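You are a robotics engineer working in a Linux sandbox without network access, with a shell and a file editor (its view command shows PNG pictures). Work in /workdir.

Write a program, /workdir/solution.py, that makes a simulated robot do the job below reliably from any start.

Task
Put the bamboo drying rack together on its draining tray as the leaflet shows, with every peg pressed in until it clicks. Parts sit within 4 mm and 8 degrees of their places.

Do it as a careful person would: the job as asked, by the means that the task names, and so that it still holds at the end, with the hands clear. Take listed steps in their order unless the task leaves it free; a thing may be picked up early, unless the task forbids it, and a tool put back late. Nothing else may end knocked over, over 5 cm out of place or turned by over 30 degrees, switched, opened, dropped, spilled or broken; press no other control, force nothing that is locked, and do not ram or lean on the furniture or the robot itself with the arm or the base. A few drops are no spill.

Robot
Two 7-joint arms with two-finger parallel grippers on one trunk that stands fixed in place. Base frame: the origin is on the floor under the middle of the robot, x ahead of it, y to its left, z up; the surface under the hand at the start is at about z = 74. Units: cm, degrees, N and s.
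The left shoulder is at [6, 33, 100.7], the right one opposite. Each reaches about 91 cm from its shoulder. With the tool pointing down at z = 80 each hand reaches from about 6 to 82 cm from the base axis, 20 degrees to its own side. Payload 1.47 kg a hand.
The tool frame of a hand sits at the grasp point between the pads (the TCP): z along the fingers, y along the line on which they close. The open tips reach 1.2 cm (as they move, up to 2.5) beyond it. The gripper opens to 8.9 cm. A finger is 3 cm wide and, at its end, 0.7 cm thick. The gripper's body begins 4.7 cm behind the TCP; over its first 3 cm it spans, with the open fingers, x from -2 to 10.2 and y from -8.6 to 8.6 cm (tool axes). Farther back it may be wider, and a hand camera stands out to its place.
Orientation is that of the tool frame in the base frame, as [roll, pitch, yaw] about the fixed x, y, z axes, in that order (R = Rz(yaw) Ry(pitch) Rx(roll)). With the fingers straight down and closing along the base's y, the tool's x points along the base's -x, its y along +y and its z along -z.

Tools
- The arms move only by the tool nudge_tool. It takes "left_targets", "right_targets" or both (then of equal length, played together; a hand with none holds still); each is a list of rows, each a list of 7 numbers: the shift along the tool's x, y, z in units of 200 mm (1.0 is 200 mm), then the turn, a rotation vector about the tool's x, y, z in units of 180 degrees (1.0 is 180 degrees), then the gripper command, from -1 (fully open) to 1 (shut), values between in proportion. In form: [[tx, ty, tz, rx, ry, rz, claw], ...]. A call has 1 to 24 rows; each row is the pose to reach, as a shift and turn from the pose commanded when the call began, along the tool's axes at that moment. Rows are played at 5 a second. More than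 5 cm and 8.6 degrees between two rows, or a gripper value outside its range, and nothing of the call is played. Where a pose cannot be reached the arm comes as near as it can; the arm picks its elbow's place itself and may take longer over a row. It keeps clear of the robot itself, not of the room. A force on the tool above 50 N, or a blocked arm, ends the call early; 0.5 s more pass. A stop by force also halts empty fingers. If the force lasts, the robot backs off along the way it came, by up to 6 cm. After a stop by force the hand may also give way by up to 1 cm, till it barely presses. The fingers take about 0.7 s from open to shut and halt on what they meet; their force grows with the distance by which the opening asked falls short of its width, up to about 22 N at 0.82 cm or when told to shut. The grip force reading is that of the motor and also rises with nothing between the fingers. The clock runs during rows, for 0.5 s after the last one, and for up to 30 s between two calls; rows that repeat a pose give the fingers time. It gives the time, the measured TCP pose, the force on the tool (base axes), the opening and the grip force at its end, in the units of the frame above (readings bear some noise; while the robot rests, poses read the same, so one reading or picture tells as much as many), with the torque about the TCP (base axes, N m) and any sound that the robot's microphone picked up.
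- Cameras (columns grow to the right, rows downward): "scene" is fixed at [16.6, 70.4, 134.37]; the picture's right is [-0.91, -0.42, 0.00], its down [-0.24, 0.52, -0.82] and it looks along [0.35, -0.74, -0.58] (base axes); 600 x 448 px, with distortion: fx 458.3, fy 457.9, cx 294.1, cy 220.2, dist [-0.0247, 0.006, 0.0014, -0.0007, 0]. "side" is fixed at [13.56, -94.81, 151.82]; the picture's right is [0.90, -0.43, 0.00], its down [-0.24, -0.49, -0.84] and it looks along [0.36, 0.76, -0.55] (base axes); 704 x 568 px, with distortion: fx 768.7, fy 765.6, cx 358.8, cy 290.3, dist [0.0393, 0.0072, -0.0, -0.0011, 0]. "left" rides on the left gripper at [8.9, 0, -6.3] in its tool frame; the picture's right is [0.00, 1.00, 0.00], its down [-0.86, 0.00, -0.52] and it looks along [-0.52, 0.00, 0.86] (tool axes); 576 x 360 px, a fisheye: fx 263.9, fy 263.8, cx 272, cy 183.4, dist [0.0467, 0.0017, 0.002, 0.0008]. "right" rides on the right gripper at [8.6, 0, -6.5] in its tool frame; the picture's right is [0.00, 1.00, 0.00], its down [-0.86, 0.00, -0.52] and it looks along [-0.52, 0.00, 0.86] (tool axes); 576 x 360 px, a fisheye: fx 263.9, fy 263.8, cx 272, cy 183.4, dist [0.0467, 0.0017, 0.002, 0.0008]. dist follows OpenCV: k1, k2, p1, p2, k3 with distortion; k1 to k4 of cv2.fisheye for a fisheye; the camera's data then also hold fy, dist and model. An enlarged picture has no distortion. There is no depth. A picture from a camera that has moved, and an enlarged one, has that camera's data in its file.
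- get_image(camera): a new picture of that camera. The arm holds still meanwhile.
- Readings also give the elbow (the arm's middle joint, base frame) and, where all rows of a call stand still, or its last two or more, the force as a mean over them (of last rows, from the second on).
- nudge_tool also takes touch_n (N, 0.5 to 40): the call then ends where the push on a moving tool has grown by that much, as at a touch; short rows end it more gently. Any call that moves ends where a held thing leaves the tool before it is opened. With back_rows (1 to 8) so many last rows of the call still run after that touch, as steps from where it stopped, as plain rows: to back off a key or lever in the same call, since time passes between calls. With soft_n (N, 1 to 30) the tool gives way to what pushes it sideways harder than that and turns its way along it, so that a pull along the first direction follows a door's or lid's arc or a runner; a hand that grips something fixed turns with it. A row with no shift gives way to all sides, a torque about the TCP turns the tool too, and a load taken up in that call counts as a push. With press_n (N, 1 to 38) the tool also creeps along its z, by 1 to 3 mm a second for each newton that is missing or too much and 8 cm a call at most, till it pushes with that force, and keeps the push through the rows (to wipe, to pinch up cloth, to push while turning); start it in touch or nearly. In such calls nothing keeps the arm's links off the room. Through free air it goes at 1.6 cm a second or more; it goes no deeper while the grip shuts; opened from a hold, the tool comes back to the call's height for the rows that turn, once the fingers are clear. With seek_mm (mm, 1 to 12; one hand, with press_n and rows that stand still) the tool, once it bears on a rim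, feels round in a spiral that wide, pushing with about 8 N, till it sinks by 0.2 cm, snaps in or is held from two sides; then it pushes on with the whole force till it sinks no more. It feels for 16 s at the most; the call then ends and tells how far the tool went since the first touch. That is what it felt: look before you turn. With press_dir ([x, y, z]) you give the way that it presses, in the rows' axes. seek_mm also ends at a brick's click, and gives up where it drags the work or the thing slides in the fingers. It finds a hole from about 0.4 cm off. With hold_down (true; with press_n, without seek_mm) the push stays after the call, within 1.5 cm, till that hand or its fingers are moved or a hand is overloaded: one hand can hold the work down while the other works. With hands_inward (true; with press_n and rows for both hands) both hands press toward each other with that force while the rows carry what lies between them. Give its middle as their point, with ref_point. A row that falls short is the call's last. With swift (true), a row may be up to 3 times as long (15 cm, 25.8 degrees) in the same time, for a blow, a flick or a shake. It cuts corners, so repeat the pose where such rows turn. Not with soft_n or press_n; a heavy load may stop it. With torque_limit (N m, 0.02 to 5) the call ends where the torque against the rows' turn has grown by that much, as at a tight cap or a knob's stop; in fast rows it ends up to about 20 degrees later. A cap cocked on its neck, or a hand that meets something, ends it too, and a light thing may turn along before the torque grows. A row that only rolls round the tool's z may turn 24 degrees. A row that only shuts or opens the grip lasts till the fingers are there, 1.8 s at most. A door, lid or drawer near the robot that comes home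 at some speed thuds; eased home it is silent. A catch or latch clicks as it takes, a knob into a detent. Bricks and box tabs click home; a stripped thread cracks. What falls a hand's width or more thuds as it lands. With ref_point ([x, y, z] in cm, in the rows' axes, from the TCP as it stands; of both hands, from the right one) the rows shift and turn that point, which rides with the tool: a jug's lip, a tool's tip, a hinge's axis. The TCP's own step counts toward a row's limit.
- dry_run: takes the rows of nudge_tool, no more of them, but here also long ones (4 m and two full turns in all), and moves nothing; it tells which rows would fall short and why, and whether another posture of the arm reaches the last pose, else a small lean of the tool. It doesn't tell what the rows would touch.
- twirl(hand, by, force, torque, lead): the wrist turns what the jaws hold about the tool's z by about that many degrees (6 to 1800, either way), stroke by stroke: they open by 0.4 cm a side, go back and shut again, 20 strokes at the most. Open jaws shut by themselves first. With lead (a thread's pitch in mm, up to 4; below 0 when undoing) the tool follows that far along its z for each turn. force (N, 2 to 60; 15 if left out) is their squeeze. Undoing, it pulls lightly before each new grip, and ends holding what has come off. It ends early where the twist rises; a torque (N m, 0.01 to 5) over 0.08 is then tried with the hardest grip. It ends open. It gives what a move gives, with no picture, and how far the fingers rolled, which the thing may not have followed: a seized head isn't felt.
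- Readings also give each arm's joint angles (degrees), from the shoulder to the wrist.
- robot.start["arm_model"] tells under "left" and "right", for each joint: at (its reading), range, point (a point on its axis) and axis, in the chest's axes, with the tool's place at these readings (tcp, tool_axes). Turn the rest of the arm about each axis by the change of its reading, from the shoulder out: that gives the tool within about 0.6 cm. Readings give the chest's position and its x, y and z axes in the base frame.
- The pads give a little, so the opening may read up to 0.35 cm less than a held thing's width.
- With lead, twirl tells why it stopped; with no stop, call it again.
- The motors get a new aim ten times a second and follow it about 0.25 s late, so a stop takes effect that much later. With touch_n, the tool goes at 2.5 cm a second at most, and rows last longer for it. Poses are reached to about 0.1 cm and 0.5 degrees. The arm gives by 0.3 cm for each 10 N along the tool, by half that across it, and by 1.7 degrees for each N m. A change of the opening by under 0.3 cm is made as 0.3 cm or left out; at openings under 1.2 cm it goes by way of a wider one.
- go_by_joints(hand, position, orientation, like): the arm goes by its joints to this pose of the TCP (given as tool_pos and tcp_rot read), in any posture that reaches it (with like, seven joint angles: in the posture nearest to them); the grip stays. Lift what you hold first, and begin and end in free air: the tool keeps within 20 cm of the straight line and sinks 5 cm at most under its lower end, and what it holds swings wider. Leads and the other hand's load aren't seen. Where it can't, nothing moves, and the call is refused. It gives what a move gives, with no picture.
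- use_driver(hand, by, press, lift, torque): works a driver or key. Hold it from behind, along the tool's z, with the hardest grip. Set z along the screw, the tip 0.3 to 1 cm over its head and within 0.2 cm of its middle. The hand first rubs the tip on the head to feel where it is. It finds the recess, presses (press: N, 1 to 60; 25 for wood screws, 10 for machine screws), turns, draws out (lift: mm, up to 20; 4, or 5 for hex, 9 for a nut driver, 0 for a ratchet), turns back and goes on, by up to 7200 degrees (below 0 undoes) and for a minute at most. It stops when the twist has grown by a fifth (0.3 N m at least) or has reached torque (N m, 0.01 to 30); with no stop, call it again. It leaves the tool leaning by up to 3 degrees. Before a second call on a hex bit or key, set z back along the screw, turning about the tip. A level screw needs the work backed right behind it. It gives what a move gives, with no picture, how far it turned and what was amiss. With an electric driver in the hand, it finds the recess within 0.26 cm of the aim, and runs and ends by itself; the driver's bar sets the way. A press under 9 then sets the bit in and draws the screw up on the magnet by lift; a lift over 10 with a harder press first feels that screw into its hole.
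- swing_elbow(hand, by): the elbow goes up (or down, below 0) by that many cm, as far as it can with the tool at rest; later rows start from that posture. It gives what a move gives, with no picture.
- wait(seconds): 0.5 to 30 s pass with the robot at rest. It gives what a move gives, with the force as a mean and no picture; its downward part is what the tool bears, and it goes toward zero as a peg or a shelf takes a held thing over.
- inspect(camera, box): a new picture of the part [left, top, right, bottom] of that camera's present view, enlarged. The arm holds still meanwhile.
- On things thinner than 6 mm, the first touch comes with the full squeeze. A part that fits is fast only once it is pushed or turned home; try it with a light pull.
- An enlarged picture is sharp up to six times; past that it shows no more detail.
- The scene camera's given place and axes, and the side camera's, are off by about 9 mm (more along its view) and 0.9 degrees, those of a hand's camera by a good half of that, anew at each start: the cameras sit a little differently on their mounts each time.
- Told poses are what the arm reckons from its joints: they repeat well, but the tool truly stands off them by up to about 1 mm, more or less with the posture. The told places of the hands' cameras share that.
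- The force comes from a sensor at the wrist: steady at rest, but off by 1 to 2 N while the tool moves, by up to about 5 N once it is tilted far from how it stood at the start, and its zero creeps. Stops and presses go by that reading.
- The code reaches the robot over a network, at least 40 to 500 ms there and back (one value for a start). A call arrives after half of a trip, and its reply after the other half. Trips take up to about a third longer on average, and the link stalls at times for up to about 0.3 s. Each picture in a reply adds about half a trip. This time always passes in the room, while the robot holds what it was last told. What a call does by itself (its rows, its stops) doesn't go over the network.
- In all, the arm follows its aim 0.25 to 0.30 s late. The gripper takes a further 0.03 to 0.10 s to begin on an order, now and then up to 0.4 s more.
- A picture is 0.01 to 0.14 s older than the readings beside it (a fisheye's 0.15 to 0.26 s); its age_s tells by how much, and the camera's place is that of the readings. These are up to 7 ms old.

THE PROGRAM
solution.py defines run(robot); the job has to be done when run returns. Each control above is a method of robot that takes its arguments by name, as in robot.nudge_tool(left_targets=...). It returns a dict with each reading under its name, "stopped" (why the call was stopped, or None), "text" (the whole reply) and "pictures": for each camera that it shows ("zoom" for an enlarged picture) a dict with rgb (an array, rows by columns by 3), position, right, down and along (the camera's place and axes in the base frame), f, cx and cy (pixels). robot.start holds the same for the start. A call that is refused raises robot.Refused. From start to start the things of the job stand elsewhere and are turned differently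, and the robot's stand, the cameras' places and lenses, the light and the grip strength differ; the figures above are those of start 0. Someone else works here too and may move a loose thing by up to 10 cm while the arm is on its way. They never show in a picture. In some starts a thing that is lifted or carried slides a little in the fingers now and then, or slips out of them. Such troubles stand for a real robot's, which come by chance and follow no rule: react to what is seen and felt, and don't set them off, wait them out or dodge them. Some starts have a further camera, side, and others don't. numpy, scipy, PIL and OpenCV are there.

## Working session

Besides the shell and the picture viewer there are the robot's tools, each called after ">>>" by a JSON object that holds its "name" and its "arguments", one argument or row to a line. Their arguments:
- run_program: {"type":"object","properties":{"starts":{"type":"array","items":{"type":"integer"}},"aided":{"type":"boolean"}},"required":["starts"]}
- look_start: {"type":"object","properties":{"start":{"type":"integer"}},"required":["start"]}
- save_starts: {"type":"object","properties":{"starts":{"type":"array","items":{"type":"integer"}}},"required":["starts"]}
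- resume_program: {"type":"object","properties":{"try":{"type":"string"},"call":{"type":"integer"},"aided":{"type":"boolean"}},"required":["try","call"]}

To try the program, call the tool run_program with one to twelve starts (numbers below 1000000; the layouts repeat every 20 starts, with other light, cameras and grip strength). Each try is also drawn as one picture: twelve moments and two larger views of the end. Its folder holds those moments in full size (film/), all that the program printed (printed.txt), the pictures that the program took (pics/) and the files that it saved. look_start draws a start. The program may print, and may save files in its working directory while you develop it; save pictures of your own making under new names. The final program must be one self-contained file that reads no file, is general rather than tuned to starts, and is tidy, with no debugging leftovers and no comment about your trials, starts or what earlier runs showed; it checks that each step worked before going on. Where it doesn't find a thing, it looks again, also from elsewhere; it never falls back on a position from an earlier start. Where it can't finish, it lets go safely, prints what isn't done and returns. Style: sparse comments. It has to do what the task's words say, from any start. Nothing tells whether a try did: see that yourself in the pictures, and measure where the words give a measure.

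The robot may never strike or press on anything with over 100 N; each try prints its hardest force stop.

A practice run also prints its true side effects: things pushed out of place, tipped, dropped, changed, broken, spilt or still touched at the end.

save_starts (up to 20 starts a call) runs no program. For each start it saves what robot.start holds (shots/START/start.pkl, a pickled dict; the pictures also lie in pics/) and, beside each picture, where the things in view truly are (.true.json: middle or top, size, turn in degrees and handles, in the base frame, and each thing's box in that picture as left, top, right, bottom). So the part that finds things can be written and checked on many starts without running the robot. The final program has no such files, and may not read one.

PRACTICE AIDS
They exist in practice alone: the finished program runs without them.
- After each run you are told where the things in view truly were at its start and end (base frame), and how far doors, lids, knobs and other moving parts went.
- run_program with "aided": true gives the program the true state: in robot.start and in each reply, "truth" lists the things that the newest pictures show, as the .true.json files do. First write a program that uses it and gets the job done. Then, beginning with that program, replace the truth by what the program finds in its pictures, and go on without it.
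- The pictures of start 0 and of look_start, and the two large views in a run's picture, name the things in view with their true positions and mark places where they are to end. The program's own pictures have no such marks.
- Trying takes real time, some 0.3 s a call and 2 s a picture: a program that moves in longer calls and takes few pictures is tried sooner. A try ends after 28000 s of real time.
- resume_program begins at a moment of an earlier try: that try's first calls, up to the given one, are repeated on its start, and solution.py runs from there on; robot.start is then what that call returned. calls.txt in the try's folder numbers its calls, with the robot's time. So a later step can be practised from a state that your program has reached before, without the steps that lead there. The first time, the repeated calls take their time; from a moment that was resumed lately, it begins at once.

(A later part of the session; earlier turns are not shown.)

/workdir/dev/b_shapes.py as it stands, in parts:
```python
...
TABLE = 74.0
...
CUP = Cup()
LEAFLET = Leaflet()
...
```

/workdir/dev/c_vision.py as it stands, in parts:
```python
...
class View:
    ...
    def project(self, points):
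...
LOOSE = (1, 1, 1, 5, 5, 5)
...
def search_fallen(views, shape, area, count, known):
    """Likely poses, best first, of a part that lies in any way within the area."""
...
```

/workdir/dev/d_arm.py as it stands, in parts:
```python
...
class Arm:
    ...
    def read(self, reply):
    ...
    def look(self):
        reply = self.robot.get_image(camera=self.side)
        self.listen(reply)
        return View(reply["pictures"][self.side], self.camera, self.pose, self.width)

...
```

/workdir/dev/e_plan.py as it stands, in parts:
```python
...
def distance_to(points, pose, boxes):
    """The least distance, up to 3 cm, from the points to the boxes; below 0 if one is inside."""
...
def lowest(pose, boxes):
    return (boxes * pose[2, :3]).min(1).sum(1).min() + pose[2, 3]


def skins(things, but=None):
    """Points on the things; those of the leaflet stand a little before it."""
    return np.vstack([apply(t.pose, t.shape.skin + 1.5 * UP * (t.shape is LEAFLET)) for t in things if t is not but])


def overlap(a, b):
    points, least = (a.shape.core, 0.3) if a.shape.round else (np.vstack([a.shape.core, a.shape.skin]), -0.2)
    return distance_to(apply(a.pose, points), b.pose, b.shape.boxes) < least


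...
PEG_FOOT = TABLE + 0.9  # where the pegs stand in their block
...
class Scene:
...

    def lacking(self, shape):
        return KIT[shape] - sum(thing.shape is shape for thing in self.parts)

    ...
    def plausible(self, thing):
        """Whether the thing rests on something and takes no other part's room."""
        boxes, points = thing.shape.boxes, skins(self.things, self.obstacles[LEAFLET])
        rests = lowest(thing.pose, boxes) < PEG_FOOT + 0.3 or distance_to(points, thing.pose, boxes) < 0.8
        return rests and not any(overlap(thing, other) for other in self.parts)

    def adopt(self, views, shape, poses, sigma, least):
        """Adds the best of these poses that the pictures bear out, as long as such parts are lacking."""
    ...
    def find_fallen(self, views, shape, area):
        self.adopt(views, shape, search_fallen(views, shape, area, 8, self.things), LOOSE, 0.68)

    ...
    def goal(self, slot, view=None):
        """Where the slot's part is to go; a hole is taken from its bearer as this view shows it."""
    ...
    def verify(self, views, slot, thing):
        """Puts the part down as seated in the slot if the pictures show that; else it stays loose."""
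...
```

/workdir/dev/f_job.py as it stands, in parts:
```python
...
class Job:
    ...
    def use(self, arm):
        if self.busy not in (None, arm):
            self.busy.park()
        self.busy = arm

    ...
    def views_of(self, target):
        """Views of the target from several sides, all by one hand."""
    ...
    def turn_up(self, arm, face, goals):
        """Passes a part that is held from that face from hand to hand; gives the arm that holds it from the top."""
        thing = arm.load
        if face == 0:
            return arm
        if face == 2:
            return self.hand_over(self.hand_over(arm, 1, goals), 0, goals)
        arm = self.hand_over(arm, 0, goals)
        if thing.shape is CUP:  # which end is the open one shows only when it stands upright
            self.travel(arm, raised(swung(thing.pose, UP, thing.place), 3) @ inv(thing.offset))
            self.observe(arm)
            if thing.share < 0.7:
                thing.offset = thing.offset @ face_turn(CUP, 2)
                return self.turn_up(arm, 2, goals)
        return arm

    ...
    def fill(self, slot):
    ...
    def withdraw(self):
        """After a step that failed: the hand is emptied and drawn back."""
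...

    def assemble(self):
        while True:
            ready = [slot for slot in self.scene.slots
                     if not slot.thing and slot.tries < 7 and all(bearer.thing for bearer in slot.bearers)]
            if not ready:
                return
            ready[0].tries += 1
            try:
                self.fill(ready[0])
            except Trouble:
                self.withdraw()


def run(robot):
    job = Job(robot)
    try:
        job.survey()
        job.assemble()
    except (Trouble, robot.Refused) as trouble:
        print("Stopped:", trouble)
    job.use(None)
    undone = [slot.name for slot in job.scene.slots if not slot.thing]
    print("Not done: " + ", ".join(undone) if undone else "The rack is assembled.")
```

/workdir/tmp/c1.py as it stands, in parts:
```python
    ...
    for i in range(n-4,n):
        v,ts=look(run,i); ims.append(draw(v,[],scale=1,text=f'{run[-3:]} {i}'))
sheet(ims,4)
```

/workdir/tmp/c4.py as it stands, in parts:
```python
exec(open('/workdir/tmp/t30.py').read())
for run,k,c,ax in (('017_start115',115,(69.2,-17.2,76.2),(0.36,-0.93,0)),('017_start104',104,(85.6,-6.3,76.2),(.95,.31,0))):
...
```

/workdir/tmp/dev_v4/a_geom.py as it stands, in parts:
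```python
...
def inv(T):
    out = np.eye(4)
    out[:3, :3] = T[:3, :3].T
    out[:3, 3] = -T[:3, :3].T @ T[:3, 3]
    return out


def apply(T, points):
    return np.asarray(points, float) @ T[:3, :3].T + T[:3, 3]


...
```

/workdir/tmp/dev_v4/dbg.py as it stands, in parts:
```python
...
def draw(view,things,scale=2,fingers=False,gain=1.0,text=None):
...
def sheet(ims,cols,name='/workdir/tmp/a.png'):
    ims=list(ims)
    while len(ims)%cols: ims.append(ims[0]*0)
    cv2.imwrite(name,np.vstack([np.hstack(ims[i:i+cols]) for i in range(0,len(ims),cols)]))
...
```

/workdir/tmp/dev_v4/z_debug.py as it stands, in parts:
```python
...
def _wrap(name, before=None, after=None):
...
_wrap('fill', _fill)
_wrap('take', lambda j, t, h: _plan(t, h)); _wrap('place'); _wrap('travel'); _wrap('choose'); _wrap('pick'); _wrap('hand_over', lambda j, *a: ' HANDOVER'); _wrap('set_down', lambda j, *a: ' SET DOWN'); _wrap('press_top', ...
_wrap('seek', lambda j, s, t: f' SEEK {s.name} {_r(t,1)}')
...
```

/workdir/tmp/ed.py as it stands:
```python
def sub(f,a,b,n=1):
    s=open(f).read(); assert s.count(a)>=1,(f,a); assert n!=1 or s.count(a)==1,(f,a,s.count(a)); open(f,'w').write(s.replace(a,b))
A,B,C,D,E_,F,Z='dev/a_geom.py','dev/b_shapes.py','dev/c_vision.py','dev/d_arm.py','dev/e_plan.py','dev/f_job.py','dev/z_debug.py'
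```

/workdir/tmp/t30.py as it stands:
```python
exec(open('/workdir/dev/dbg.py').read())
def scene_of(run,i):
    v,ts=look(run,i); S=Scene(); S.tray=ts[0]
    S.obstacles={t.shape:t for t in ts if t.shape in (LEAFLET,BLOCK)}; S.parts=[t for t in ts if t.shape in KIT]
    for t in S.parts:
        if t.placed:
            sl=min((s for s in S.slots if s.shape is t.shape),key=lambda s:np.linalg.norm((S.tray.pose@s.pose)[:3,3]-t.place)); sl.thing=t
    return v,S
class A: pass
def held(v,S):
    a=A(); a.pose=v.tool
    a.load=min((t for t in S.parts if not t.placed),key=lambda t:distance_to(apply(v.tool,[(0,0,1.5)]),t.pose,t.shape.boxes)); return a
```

>>> {"name": "run_program", "arguments": {
  "starts": [102,115,104,109],
  "aided": true
}}

```text
start 102: the program ran to its end; ended at 378 s after 82 calls; force stops 0; side effects: none; picture: runs/018_start102/film.png
truly, at the start (base frame, cm): notched rail middle [39.2, 6.4, 75.6], turned -81.0 degrees; notched rail middle [45.2, 4.0, 75.6], turned -90.0 degrees; drilled slat middle [39.7, 32.3, 75.0], turned 165.0 degrees; drilled slat middle [47.3, 35.1, 75.0], turned -6.0 degrees; drilled slat middle [52.7, 30.5, 75.0], turned 172.0 degrees; drilled slat middle [57.4, 32.1, 75.0], turned 0.0 degrees; cup shelf middle [69.6, 32.3, 74.8], turned 127.0 degrees; chopstick cup middle [64.8, -19.1, 79.0], turned -107.0 degrees; bamboo peg middle [40.0, -18.2, 79.1], turned -76.0 degrees; bamboo peg middle [41.1, -22.6, 79.1], turned -76.0 degrees; bamboo peg middle [44.3, -17.2, 79.1], turned -76.0 degrees; bamboo peg middle [45.4, -21.6, 79.1], turned -76.0 degrees; bamboo peg middle [48.6, -16.1, 79.1], turned -76.0 degrees; bamboo peg middle [49.6, -20.5, 79.1], turned -76.0 degrees; bamboo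 peg middle [52.8, -15.1, 79.1], turned -76.0 degrees; bamboo peg middle [53.9, -19.5, 79.1], turned -76.0 degrees
truly, at the end (base frame, cm): notched rail middle [39.2, 6.4, 75.6], turned -81.0 degrees; notched rail middle [45.2, 4.0, 75.6], turned -90.0 degrees; drilled slat middle [39.7, 32.3, 75.0], turned 165.0 degrees; drilled slat middle [47.3, 35.1, 75.0], turned -6.0 degrees; drilled slat middle [52.7, 30.5, 75.0], turned 172.0 degrees; drilled slat middle [57.4, 32.1, 75.0], turned 0.0 degrees; cup shelf middle [69.6, 32.3, 74.8], turned 127.0 degrees; chopstick cup middle [57.7, 1.1, 79.4], turned 30.0 degrees; bamboo peg middle [40.0, -18.2, 79.1], turned -76.0 degrees; bamboo peg middle [41.1, -22.6, 79.1], turned -76.0 degrees; bamboo peg middle [44.3, -17.2, 79.1], turned -76.0 degrees; bamboo peg middle [45.4, -21.6, 79.1], turned -76.0 degrees; bamboo peg middle [48.6, -16.1, 79.1], turned -76.0 degrees; bamboo peg middle [49.6, -20.5, 79.1], turned -76.0 degrees; bamboo peg middle [52.8, -15.1, 79.1], turned -76.0 degrees; bamboo peg middle [53.9, -19.5, 79.1], turned -76.0 degrees
Not done: cup
real 648s 3 troubles

start 115: the program ran to its end; ended at 492 s after 101 calls; force stops 0; side effects: none; picture: runs/018_start115/film.png
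truly, at the start (base frame, cm): notched rail middle [50.8, -25.2, 75.6], turned -10.0 degrees; notched rail middle [39.0, 5.2, 75.6], turned -94.0 degrees; drilled slat middle [34.2, 33.0, 75.0], turned 1.0 degrees; drilled slat middle [37.9, 30.1, 75.0], turned 1.0 degrees; drilled slat middle [46.5, 36.2, 75.0], turned -174.0 degrees; drilled slat middle [51.0, 31.8, 75.0], turned 1.0 degrees; cup shelf middle [58.2, 32.6, 74.8], turned -180.0 degrees; chopstick cup middle [59.2, -14.3, 79.0], turned 48.0 degrees; bamboo peg middle [34.3, -12.7, 79.1], turned -96.0 degrees; bamboo peg middle [33.8, -17.2, 79.1], turned -96.0 degrees; bamboo peg middle [38.7, -13.2, 79.1], turned -96.0 degrees; bamboo peg middle [38.2, -17.7, 79.1], turned -96.0 degrees; bamboo peg middle [43.1, -13.7, 79.1], turned -96.0 degrees; bamboo peg middle [42.6, -18.2, 79.1], turned -96.0 degrees; bamboo peg middle [47.4, -14.2, 79.1], turned -96.0 degrees; bamboo peg middle [46.9, -18.7, 79.1], turned -96.0 degrees
truly, at the end (base frame, cm): notched rail middle [50.8, -25.2, 75.6], turned -10.0 degrees; notched rail middle [39.0, 5.2, 75.6], turned -94.0 degrees; drilled slat middle [34.2, 33.0, 75.0], turned 1.0 degrees; drilled slat middle [37.9, 30.1, 75.0], turned 1.0 degrees; drilled slat middle [46.5, 36.2, 75.0], turned -174.0 degrees; drilled slat middle [51.0, 31.8, 75.0], turned 1.0 degrees; cup shelf middle [58.2, 32.6, 74.8], turned -180.0 degrees; chopstick cup middle [54.4, -2.6, 79.4], turned -172.0 degrees; bamboo peg middle [34.3, -12.7, 79.1], turned -96.0 degrees; bamboo peg middle [33.8, -17.2, 79.1], turned -96.0 degrees; bamboo peg middle [38.7, -13.2, 79.1], turned -96.0 degrees; bamboo peg middle [38.2, -17.7, 79.1], turned -96.0 degrees; bamboo peg middle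 [43.1, -13.7, 79.1], turned -96.0 degrees; bamboo peg middle [42.6, -18.2, 79.1], turned -96.0 degrees; bamboo peg middle [47.4, -14.2, 79.1], turned -96.0 degrees; bamboo peg middle [46.9, -18.7, 79.1], turned -96.0 degrees
Not done: cup
real 781s 3 troubles

start 104: the program ran to its end; ended at 270 s after 95 calls; force stops 0; side effects: none; picture: runs/018_start104/film.png
truly, at the start (base frame, cm): notched rail middle [50.9, 6.2, 75.6], turned -84.0 degrees; notched rail middle [56.3, 8.4, 75.6], turned -86.0 degrees; drilled slat middle [50.3, 33.7, 75.0], turned 7.0 degrees; drilled slat middle [56.9, 35.3, 75.0], turned -10.0 degrees; drilled slat middle [62.9, 32.3, 75.0], turned -2.0 degrees; drilled slat middle [70.5, 31.3, 75.0], turned 6.0 degrees; cup shelf middle [78.7, 32.0, 74.8], turned 166.0 degrees; chopstick cup middle [81.3, -14.4, 79.0], turned -127.0 degrees; bamboo peg middle [57.2, -15.5, 79.1], turned -90.0 degrees; bamboo peg middle [57.2, -20.0, 79.1], turned -90.0 degrees; bamboo peg middle [61.6, -15.5, 79.1], turned -90.0 degrees; bamboo peg middle [61.6, -20.0, 79.1], turned -90.0 degrees; bamboo peg middle [66.0, -15.5, 79.1], turned -90.0 degrees; bamboo peg middle [66.0, -20.0, 79.1], turned -90.0 degrees; bamboo peg middle [70.4, -15.5, 79.1], turned -90.0 degrees; bamboo peg middle [70.4, -20.0, 79.1], turned -90.0 degrees
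truly, at the end (base frame, cm): notched rail middle [50.9, 6.2, 75.6], turned -84.0 degrees; notched rail middle [56.3, 8.4, 75.6], turned -86.0 degrees; drilled slat middle [50.3, 33.7, 75.0], turned 7.0 degrees; drilled slat middle [56.9, 35.3, 75.0], turned -10.0 degrees; drilled slat middle [62.9, 32.3, 75.0], turned -2.0 degrees; drilled slat middle [70.5, 31.3, 75.0], turned 6.0 degrees; cup shelf middle [78.7, 32.0, 74.8], turned 166.0 degrees; chopstick cup middle [70.1, -2.6, 79.4], turned 62.0 degrees; bamboo peg middle [57.2, -15.5, 79.1], turned -90.0 degrees; bamboo peg middle [57.2, -20.0, 79.1], turned -90.0 degrees; bamboo peg middle [61.6, -15.5, 79.1], turned -90.0 degrees; bamboo peg middle [61.6, -20.0, 79.1], turned -90.0 degrees; bamboo peg middle [66.0, -15.5, 79.1], turned -90.0 degrees; bamboo peg middle [66.0, -20.0, 79.1], turned -90.0 degrees; bamboo peg middle [70.4, -15.5, 79.1], turned -90.0 degrees; bamboo peg middle [70.4, -20.0, 79.1], turned -90.0 degrees
The rack is assembled.
real 479s 1 troubles

start 109: the program ran to its end; ended at 291 s after 96 calls; force stops 0; side effects: none; picture: runs/018_start109/film.png
truly, at the start (base frame, cm): notched rail middle [44.2, -6.2, 75.6], turned -93.0 degrees; notched rail middle [51.5, -3.5, 75.6], turned -88.0 degrees; drilled slat middle [44.3, 19.5, 75.0], turned 12.0 degrees; drilled slat middle [51.2, 24.7, 75.0], turned 12.0 degrees; drilled slat middle [56.9, 21.5, 75.0], turned -1.0 degrees; drilled slat middle [63.3, 22.1, 75.0], turned 3.0 degrees; cup shelf middle [71.9, 23.4, 74.8], turned 4.0 degrees; chopstick cup middle [62.9, -35.0, 79.0], turned 116.0 degrees; bamboo peg middle [46.5, -23.0, 79.1], turned -90.0 degrees; bamboo peg middle [46.5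, -27.5, 79.1], turned -90.0 degrees; bamboo peg middle [50.9, -23.0, 79.1], turned -90.0 degrees; bamboo peg middle [50.9, -27.5, 79.1], turned -90.0 degrees; bamboo peg middle [55.3, -23.0, 79.1], turned -90.0 degrees; bamboo peg middle [55.3, -27.5, 79.1], turned -90.0 degrees; bamboo peg middle [59.7, -23.0, 79.1], turned -90.0 degrees; bamboo peg middle [59.7, -27.5, 79.1], turned -90.0 degrees
truly, at the end (base frame, cm): notched rail middle [44.2, -6.2, 75.6], turned -93.0 degrees; notched rail middle [51.5, -3.5, 75.6], turned -88.0 degrees; drilled slat middle [44.3, 19.5, 75.0], turned 12.0 degrees; drilled slat middle [51.2, 24.7, 75.0], turned 12.0 degrees; drilled slat middle [56.9, 21.5, 75.0], turned -1.0 degrees; drilled slat middle [63.3, 22.1, 75.0], turned 3.0 degrees; cup shelf middle [71.9, 23.4, 74.8], turned 4.0 degrees; chopstick cup middle [65.2, -12.6, 79.4], turned 171.0 degrees; bamboo peg middle [46.5, -23.0, 79.1], turned -90.0 degrees; bamboo peg middle [46.5, -27.5, 79.1], turned -90.0 degrees; bamboo peg middle [50.9, -23.0, 79.1], turned -90.0 degrees; bamboo peg middle [50.9, -27.5, 79.1], turned -90.0 degrees; bamboo peg middle [55.3, -23.0, 79.1], turned -90.0 degrees; bamboo peg middle [55.3, -27.5, 79.1], turned -90.0 degrees; bamboo peg middle [59.7, -23.0, 79.1], turned -90.0 degrees; bamboo peg middle [59.7, -27.5, 79.1], turned -90.0 degrees
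The rack is assembled.
real 535s 1 troubles
```

```bash
cd /workdir; export OMP_NUM_THREADS=1; for r in 102 115 104 109; do echo $r; sed -n '/== cup/,$p' runs/018_start$r/log.txt | grep -v -E '^\s+#[0-9]+ t|observe (peg|rail|slat|shelf|tray)' | cut -c1-150 | sed 's/ miss.*//' | tr -s ' ' | paste -sd' ' | sed 's/ #[0-9]* look/ L/g' | cut -c1-2300; done
```

```text
102
== cup  plan right cup [64.9, -19.2, 79.0] face0 c0.0 tips[0.0, 0.0, 1.7] (11.5 -61 ln0) o5.9  L 8  observe cup at [64.77, -19.21, 79.01] d[-0.1, -0.02, 0.01, 0.0, 0.0, 0.0] s0.99/68 TRUE-est[0.03, 0.11, -0.01] tilt0  L 9  held cup at [64.63, -19.24, 79.0] d[-0.08, 0.13, -0.0, 0.08, -0.02, 0.0] s0.69 TRUE-est[0.17, 0.14, -0.0] tilt0  held cup at [64.66, -19.3, 79.07] d[-0.11, -0.09, 0.07, 0.07, -0.09, -0.0] s0.70 loose TRUE-est[0.14, 0.2, -0.07] tilt0 FORCED DROP  lose cup [59.81, -2.77, 84.76] TROUBLE in travel: the part slipped out == cup  SEEK cup [59.8, -2.8, 84.8]  L 10  L 11  L 12  L 13  SEEK cup [69.9, 6.1, 74.0]  L 14  L 15  L 16  L 17  SEEK cup [47.9, 6.1, 74.0]  L 18  L 19  L 20  L 21  SEEK cup [69.9, -19.9, 74.0]  L 22  L 23  L 24  L 25  turnabout cup 0.73 0.73  found cup [81.45, -17.96, 75.13, 113.8, -15.47, 123.48] 0.73  lose cup [81.45, -17.96, 75.13] TROUBLE in choose: no part for it can be reached == cup  SEEK cup [81.4, -18.0, 75.1]  L 26  L 27  L 28  L 29  turnabout cup 0.94 0.44  found cup [82.22, -18.46, 78.44, -28.28, -142.43, -8.97] 0.94  lose cup [82.22, -18.46, 78.44] TROUBLE in choose: no part for it can be reached
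115
== cup  plan right cup [59.1, -14.4, 79.0] face0 c0.0 tips[0.0, 0.0, 1.7] (15.7 -67 ln0) o5.9  L 8  observe cup at [59.07, -14.35, 79.01] d[-0.05, 0.07, 0.01, 0.0, 0.0, 0.0] s0.94/68 TRUE-est[0.13, 0.05, -0.01] tilt0  L 9  held cup at [58.99, -14.32, 79.0] d[-0.08, 0.04, -0.0, 0.04, 0.11, 0.0] s0.63 TRUE-est[0.21, 0.02, -0.0] tilt0  held cup at [59.05, -14.42, 79.11] d[-0.02, -0.07, 0.11, 0.07, 0.01, -0.0] s0.66 loose TRUE-est[0.15, 0.12, -0.11] tilt0 FORCED DROP  lose cup [55.06, -2.53, 84.78] TROUBLE in travel: the part slipped out == cup  SEEK cup [55.1, -2.5, 84.8]  L 10  L 11  L 12  L 13  SEEK cup [65.0, 6.3, 74.0]  L 14  L 15  L 16  L 17  SEEK cup [43.0, 6.3, 74.0]  L 18  L 19  L 20  L 21  SEEK cup [65.0, -19.7, 74.0]  L 22  L 23  L 24  L 25  SEEK cup [43.0, -19.7, 74.0]  L 26  L 27  L 28  L 29  SEEK cup [65.0, 32.3, 74.0]  L 30  L 31  L 32  L 33  turnabout cup 0.74 0.77  found cup [82.55, 19.69, 75.17, 124.82, -4.1, 125.89] 0.74  lose cup [82.55, 19.69, 75.17] TROUBLE in choose: no part for it can be reached == cup  SEEK cup [82.6, 19.7, 75.2]  L 34  L 35  L 36  L 37  turnabout cup 0.81 0.82  found cup [83.79, 19.84, 76.18, -2.37, -96.27, -2.12] 0.81  lose cup [83.79, 19.84, 76.18] TROUBLE in choose: no part for it can be reached
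104
== cup  plan right cup [81.3, -14.4, 79.0] face0 c1.6 tips[-0.6, 0.0, 1.8] (5.8 -17 ln27) o5.9  L 8  observe cup at [81.25, -14.6, 79.02] d[-0.07, -0.21, 0.02, 0.0, -0.0, -0.0] s1.00/68 TRUE-est[0.05, 0.2, -0.02] tilt0  L 9  held cup at [81.26, -14.72, 79.0] d[0.0, 0.12, -0.0, 0.05, 0.01, 0.03] s0.94 TRUE-est[0.14, 0.12, -0.0] tilt0 FORCED DROP  lose cup [70.05, -2.69, 84.85] TROUBLE in travel: the part slipped out == cup  SEEK cup [70.1, -2.7, 84.9]  L 10  L 11  L 12  L 13  turnabout cup 0.95 0.95  found cup [70.12, 6.34, 76.68, 104.09, -37.21, 104.86] 0.95  plan left cup [70.1, 6.3, 76.7] face1 c5.2 tips[-0.8, 0.0, 0.0] (7.6 -18 ln10) o5.9  L 14  observe cup at [70.15, 6.31, 76.7] d[0.02, -0.03, 0.02, 0.0, 0.0, -0.34] s1.00/90 TRUE-est[0.15, 0.09, -0.1] tilt90  L 15  held cup at [70.11, 6.22, 76.68] d[0.02, 0.09, 0.0, -0.02, -0.07, 0.08] s0.64 TRUE-est[0.09, 0.08, -0.08] tilt90  held cup at [70.11, 6.15, 76.84] d[0.16, 0.14, 0.07, -0.15, 0.02, -0.0] s0.94 loose TRUE-est[0.09, 0.15, -0.24] tilt90  HANDOVER  L 16  held cup at [53.93, 3.16, 84.08] d[0.02, 0.01, 0.0, 0.01, -0.23, -0.05] s0.56 TRUE-est[0.07, -0.06, -0.18] tilt129  held cup at [54.05, 2.64, 84.47] d[-0.03, 0.01, 0.68, 0.03, -0.01, 0.0] s0.57 loose TRUE-est[-0.05, 0.46, -0.57] tilt129  plan right cup [53.9, 3.2, 84.1] face0 c0.7 tips[-0.2, 0.0, 1.7] (21.8 -13 ln50) o6.4  L 17  observe cup at [53.84, 3.21, 83.67] d[-0.09, 0.05, -0.41, 0.17, -0.03, -0.09] s0.48/0 TRUE-est[0.16, -0.11, 0.13] tilt129  L 18  held cup at [53.75, 3.24, 83.7] d[-0.09, -0.04, -0.0, -0.01, 0.11, -0.0] s0.28 TRUE-est[0.25, -0.24, 0.1] tilt129  held cup at [53.87, 3.1, 83.83] d[0.01, -0.05, 0.19, 0.04, 0.0, 0.0] s0.45 loose TRUE-est[0.13, -0.1, -0.03] tilt129  L 19  held cup at [53.85, 3.19, 86.74] d[0.04, 0.1, 0.0, 0.06, -0.07, 0.01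] s0.27 TRUE-est[0.15, 0.11, 0.16] tilt180  held cup at [53.91, 3.15, 86.87] d[-0.1, 0.15, 0.13, -0.05, -0.12, -0.0] s0.40 loose TRUE-est[0.09, 0.15, 0.03] tilt180  HANDOVER  L 20  held cup at [53.91, 3.12, 83.99] d[0.0, 0.0, 0.0, 0.0, 0.0, 0.0] s0.00 TRUE-est[0.19, -0.12, 0.21] tilt129  held cup at [53.91, 3.12, 83.99] d[0.0, -0.0, 0.0, 0.0, 0.0, 0.0] s0.00 loose TRUE-est[0.19, -0.12, 0.21] tilt129  plan left cup [53.9, 3.1, 84.0] face1 c0.7 tips[-0.8, -0.0, -0.0] (23.7 -72 ln50) o6.4  L 21  obser
109
== cup  plan right cup [62.9, -35.0, 79.0] face0 c0.0 tips[0.0, 0.0, 1.7] (15.1 -58 ln0) o5.9  L 8  observe cup at [62.78, -34.96, 79.0] d[-0.08, -0.01, 0.0, 0.0, -0.0, -0.0] s1.00/68 TRUE-est[0.12, -0.04, -0.0] tilt0  L 9  held cup at [62.7, -34.92, 79.0] d[-0.07, 0.05, -0.0, 0.04, 0.0, 0.0] s0.83 TRUE-est[0.2, -0.08, -0.0] tilt0  held cup at [62.72, -34.99, 79.06] d[-0.06, -0.03, 0.06, -0.01, -0.03, 0.0] s0.81 loose TRUE-est[0.18, -0.01, -0.06] tilt0 FORCED DROP  lose cup [65.14, -12.32, 84.78] TROUBLE in travel: the part slipped out == cup  SEEK cup [65.1, -12.3, 84.8]  L 10  L 11  L 12  L 13  turnabout cup 1.0 1.0  found cup [60.78, -9.61, 76.59, 83.54, -59.66, 82.61] 1.0  plan right cup [60.8, -9.6, 76.6] face1 c5.1 tips[-1.1, 0.0, -0.0] (12.9 86 ln0) o5.9  L 14  observe cup at [60.79, -9.51, 76.59] d[0.01, 0.1, -0.0, -0.0, -0.0, 0.04] s0.93/90 TRUE-est[0.11, -0.19, 0.01] tilt90  L 15  held cup at [60.72, -9.44, 76.59] d[0.09, -0.04, 0.0, 0.0, -0.17, 0.02] s0.47 TRUE-est[0.18, -0.26, 0.01] tilt90  held cup at [60.72, -9.31, 76.75] d[0.15, -0.0, -0.21, -0.04, -0.07, 0.0] s0.71 loose TRUE-est[0.18, -0.39, -0.15] tilt90  HANDOVER  L 16  held cup at [48.95, -1.81, 84.03] d[-0.01, 0.18, -0.0, -0.0, -0.0, 0.04] s0.56 TRUE-est[0.15, 0.81, 0.57] tilt144  held cup at [48.96, -1.3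, 84.78] d[0.01, -0.17, 0.92, -0.09, -0.02, 0.0] s0.62 loose TRUE-est[0.14, 0.3, -0.18] tilt144  plan left cup [49.0, -1.8, 84.0] face0 c4.0 tips[-0.4, 0.0, 1.8] (27.7 -79 ln54) o6.4  L 17  observe cup at [49.0, -1.1, 84.33] d[0.04, 0.71, 0.31, -0.14, 0.04, -0.03] s0.42/0 TRUE-est[0.1, 0.1, 0.27] tilt144  L 18  held cup at [49.02, -1.16, 84.41] d[0.09, -0.02, 0.0, 0.06, -0.0, 0.02] s0.27 TRUE-est[-0.12, 0.16, 0.09] tilt144  held cup at [49.01, -0.91, 84.71] d[-0.06, -0.02, 0.42, -0.09, 0.01, 0.0] s0.37 loose TRUE-est[-0.11, -0.09, -0.21] tilt144  L 19  held cup at [48.97, -1.15, 87.4] d[-0.03, 0.01, -0.0, 0.01, 0.05, 0.0] s0.10 TRUE-est[-0.07, -0.05, 0.3] tilt179  held cup at [48.97, -1.19, 88.22] d[-0.01, 0.01, 0.82, -0.0, -0.01, 0.0] s0.19 loose TRUE-est[-0.07, -0.01, -0.52] tilt179  HANDOVER  L 20  held cup at [49.14, -1.8, 82.02] d[0.0, 0.0, 0.0, 0.0, 0.0, 0.0] s0.00 TRUE-est[0.06, 0.1, 0.18] tilt127  held cup at [49.14, -1.8, 82.02] d[0.0, 0.0, 0.0, 0.0, 0.0, 0.0] s0.00 loose TRUE-est
```

```bash
cd /workdir; export OMP_NUM_THREADS=1; cat > tmp/c5.py <<'E'
exec(open('/workdir/tmp/t30.py').read())
ims=[]
for run,i in (('018_start102',9),('018_start115',9),('018_start104',19),('018_start109',19),('018_start104',9),('018_start109',9)):
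    v,ts=look(run,i); c=[t for t in ts if t.shape is CUP]; uv=v.project(apply(c[0].pose,[(0,0,5)]))[0]
    im=cv2.getRectSubPix(draw(v,c,3),(520,400),tuple(map(float,uv*3))); cv2.putText(im,f'{run[-3:]} {i}',(5,20),0,.7,(255,255,0),2); ims.append(im)
for run,i,p in (('018_start102',11,(57.7,1.1,83)),('018_start115',11,(54.4,-2.6,83)),('018_start115',12,(54.4,-2.6,83))):
    v,ts=look(run,i); uv=v.project(np.array([p]))[0]
    im=cv2.getRectSubPix(draw(v,[],3),(520,400),tuple(map(float,uv*3))); cv2.putText(im,f'{run[-3:]} {i}',(5,20),0,.7,(255,255,0),2); ims.append(im)
sheet(ims,3)
E
python tmp/c5.py
```

```text
(no output)
```

View /workdir/tmp/a.png

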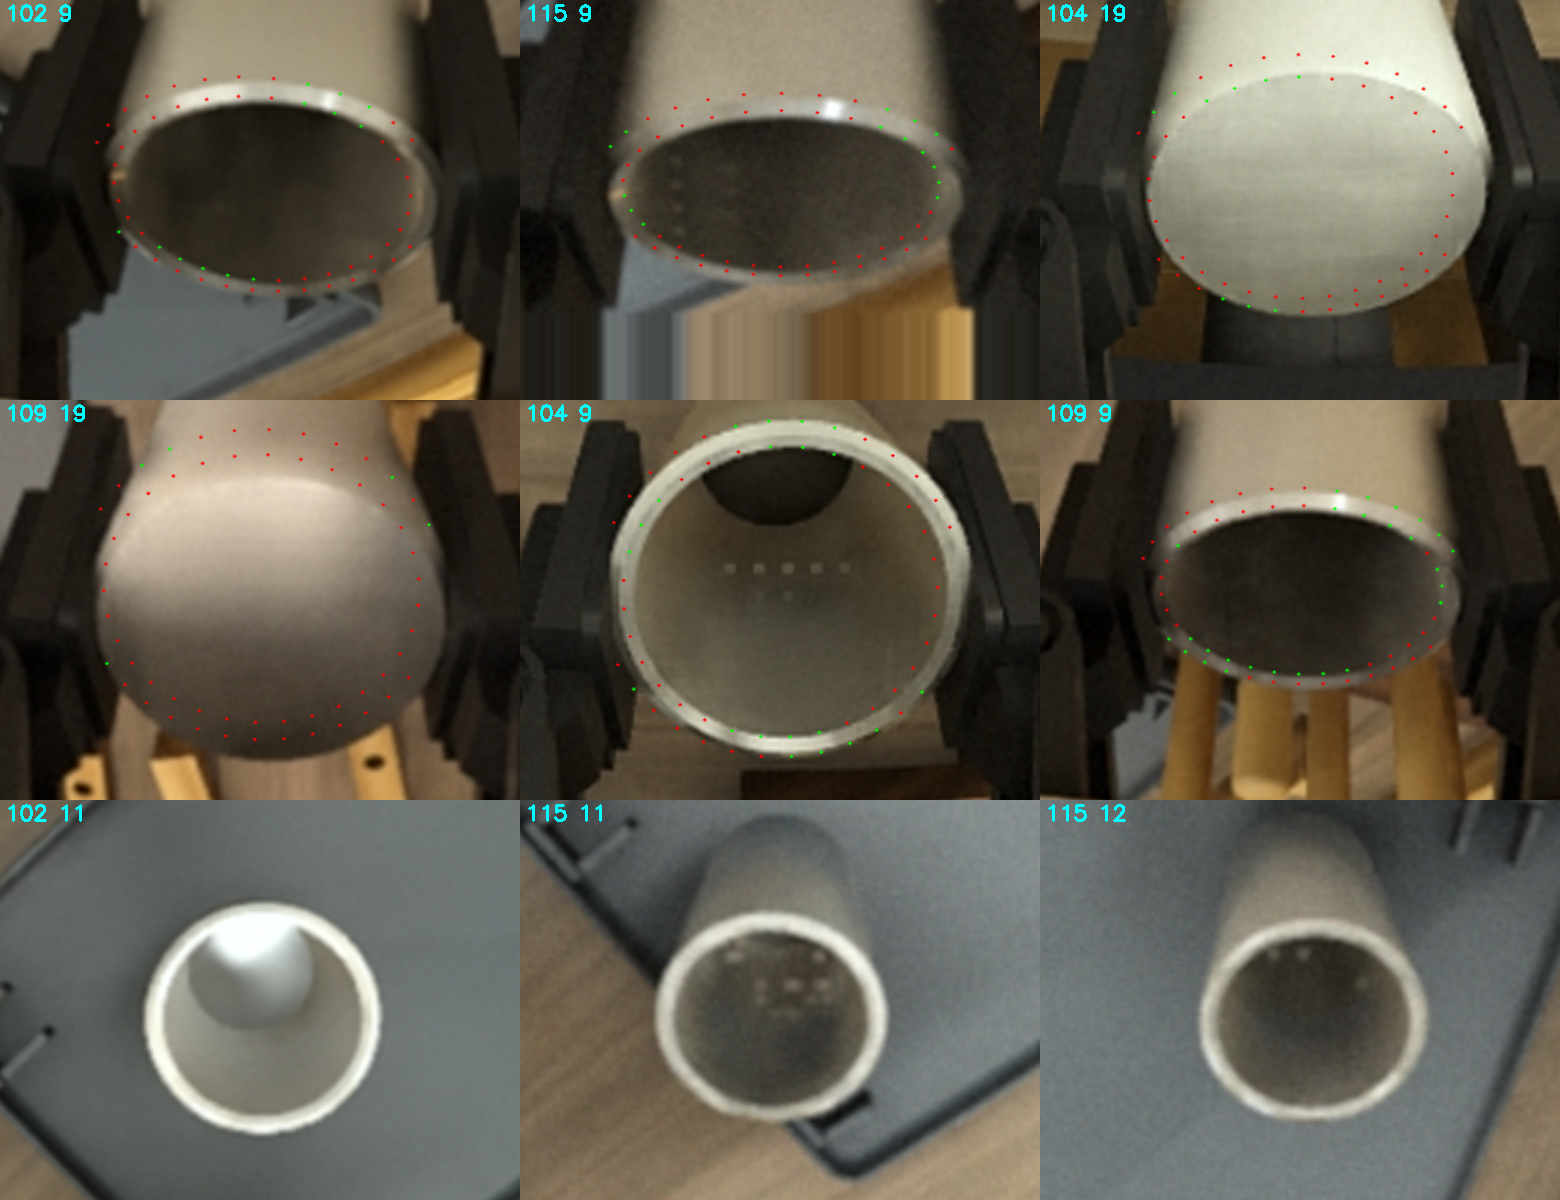

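```bash
cd /workdir; export OMP_NUM_THREADS=1; python - <<'E'
exec(open('tmp/ed.py').read())
sub(F,'if thing.share < 0.7:\n                thing.offset','if thing.share < 0.5:\n                thing.offset')
sub(E_,'''        self.adopt(views, shape, search_fallen(views, shape, area, 8, self.things), LOOSE, 0.68)''',
'''        in_place = [self.goal(slot) for slot in self.slots if slot.shape is shape and not slot.thing]
        self.adopt(views, shape, in_place + search_fallen(views, shape, area, 8, self.things), LOOSE, 0.68)''')
sub(E_,'''        """Whether the thing rests on something and takes no other part's room."""
        boxes, points = thing.shape.boxes, skins(self.things, self.obstacles[LEAFLET])
        rests = lowest(thing.pose, boxes) < PEG_FOOT + 0.3 or distance_to(points, thing.pose, boxes) < 0.8
        return rests and not any(overlap(thing, other) for other in self.parts)
''','''        """Whether the thing rests on something, before the leaflet, and takes no other part's room."""
        leaflet, boxes = self.obstacles[LEAFLET], thing.shape.boxes
        foot = lowest(thing.pose, boxes)
        rests = foot < PEG_FOOT + 0.3 or distance_to(skins(self.things, leaflet), thing.pose, boxes) < 0.8
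        hidden_away = foot < TABLE - 0.7 or apply(inv(leaflet.pose), thing.place)[2] < 0
        return rests and not hidden_away and not any(overlap(thing, other) for other in self.parts)
''')
sub(F,'''    def assemble(self):
        while True:
            ready = [slot for slot in self.scene.slots
                     if not slot.thing and slot.tries < 7 and all(bearer.thing for bearer in slot.bearers)]
            if not ready:
                return
            ready[0].tries += 1
            try:
                self.fill(ready[0])
            except Trouble:
                self.withdraw()
''','''    def check_rack(self):
        """Looks the rack over; a part that does not sit in its place counts as loose or lost again."""
        views = self.views_of(self.scene.tray.place)
        for slot in self.scene.slots:
            thing, slot.thing = slot.thing, None
            if thing:
                self.scene.verify(views, slot, thing)

    def assemble(self):
        while slot := self.scene.next_slot():
            slot.tries += 1
            try:
                self.fill(slot)
            except Trouble:
                self.withdraw()
            if not self.scene.next_slot():
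                self.check_rack()
''')
sub(E_,'''    def lacking(self, shape):''','''    def next_slot(self):
        """The first empty slot that has its bearers, with nothing built over it, and is not given up."""
        covered = [bearer for slot in self.slots if slot.thing for bearer in slot.bearers]
        ready = (slot for slot in self.slots if not slot.thing and slot not in covered and slot.tries < 7)
        return next((slot for slot in ready if all(bearer.thing for bearer in slot.bearers)), None)

    def lacking(self, shape):''')
sub(F,'''    except (Trouble, robot.Refused) as trouble:
        print("Stopped:", trouble)
    job.use(None)
''','''    except (Trouble, robot.Refused) as trouble:
        print("Stopped:", trouble)
    finally:
        with contextlib.suppress(Trouble):
            job.withdraw()
            job.use(None)
''')
sub(Z,"_wrap('take',","_wrap('check_rack', lambda j: '== CHECK'); _wrap('take',")
E
./build.sh dev/z_debug.py; cat tmp/sum.py
```

```text
import sys,re
for run in sys.argv[1:]:
    print('#####',run); n=0; out=''; look=None
    for l in open(f'/workdir/runs/{run}/log.txt'):
        m=re.match(r'\s+#(\d+)',l)
        if m: n=int(m.group(1))
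        m=re.search(r' look (\d+)',l)
        if m: look=m.group(1)
        w=l.split()
        if not w: continue
        if w[0]=='==': out+=f"\n#{n} "+''.join(x[0] if x in('far','near') else x[:3] for x in w[1:] if x!='of')
        elif w[0]=='plan': out+=' '+w[1][0].upper()+(''.join(x for x in w if x.startswith('face') and x!='face0'))
        elif w[0]=='held':
            s=re.search(r' s([\d.]+)',l).group(1); t=re.search(r'TRUE-est\[(.*?)\] tilt(\S+)',l)
            d=re.search(r' d\[(.*?)\]',l).group(1).split(', ')
            if 'loose' in l: out+=f'~{s[1:] if s[0]=="0" else s}'+(f'({d[0]},{d[2]},{d[4]})' if float(s)>last+.12 else '')
            else:
                last=float(s); out+=f' h{s[1:] if s[0]=="0" else s}'
                if t:
                    v=[float(x) for x in t.group(1).split(', ')]
                    if max(map(abs,v))>.24 or t.group(2) not in '01': out+=f'<L{look} {v[0]:.1f},{v[1]:.1f},{v[2]:.1f} t{t.group(2)}>'
        elif w[0]=='short': out+=' '+w[1].replace('0.','.')
        elif w[0]=='pressed': out+=(' click' if w[1]=='True' else ' no')+'('+w[2]+')'
        elif w[0]=='ended': out+=' E'+l.split('ended')[1].strip().replace(', ',',').replace('] [','|').replace('0.','.')
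        elif w[0]=='SPOIL': out+=f' [S{w[1]}@{w[2]}]'
        elif w[0]=='verify':
            m=re.search(r'([\d.]+) \[(.*)\]',l); v=[float(x) for x in m.group(2).split(', ')]
            out+=f' v{m.group(1)}/z{max(v[2],v[5]):.2f}/xy{max(abs(x) for x in v[:2]+v[3:5]):.2f}'
        elif w[0]=='TROUBLE': out+=f' !!#{n}'+l.split(':',1)[1].strip()[3:]
        elif w[0] in('SEEK','HANDOVER','SET','PRESS','REFUSED','Traceback'): out+=' '+w[0]+(':'+w[1] if w[0]=='SEEK' else '')
        elif w[0]=='lose': out+=f' lose:{w[1]}@L{look}'
        elif w[0]=='found' and n>22: out+=f' found:{w[1]}'+re.search(r'\[.*',l).group(0).replace(', ',' ')
    lines=[]
    for l in out.split('\n'):
        if not lines or l!=lines[-1]: lines.append(l)
    print('\n'.join(lines[1:]))
```

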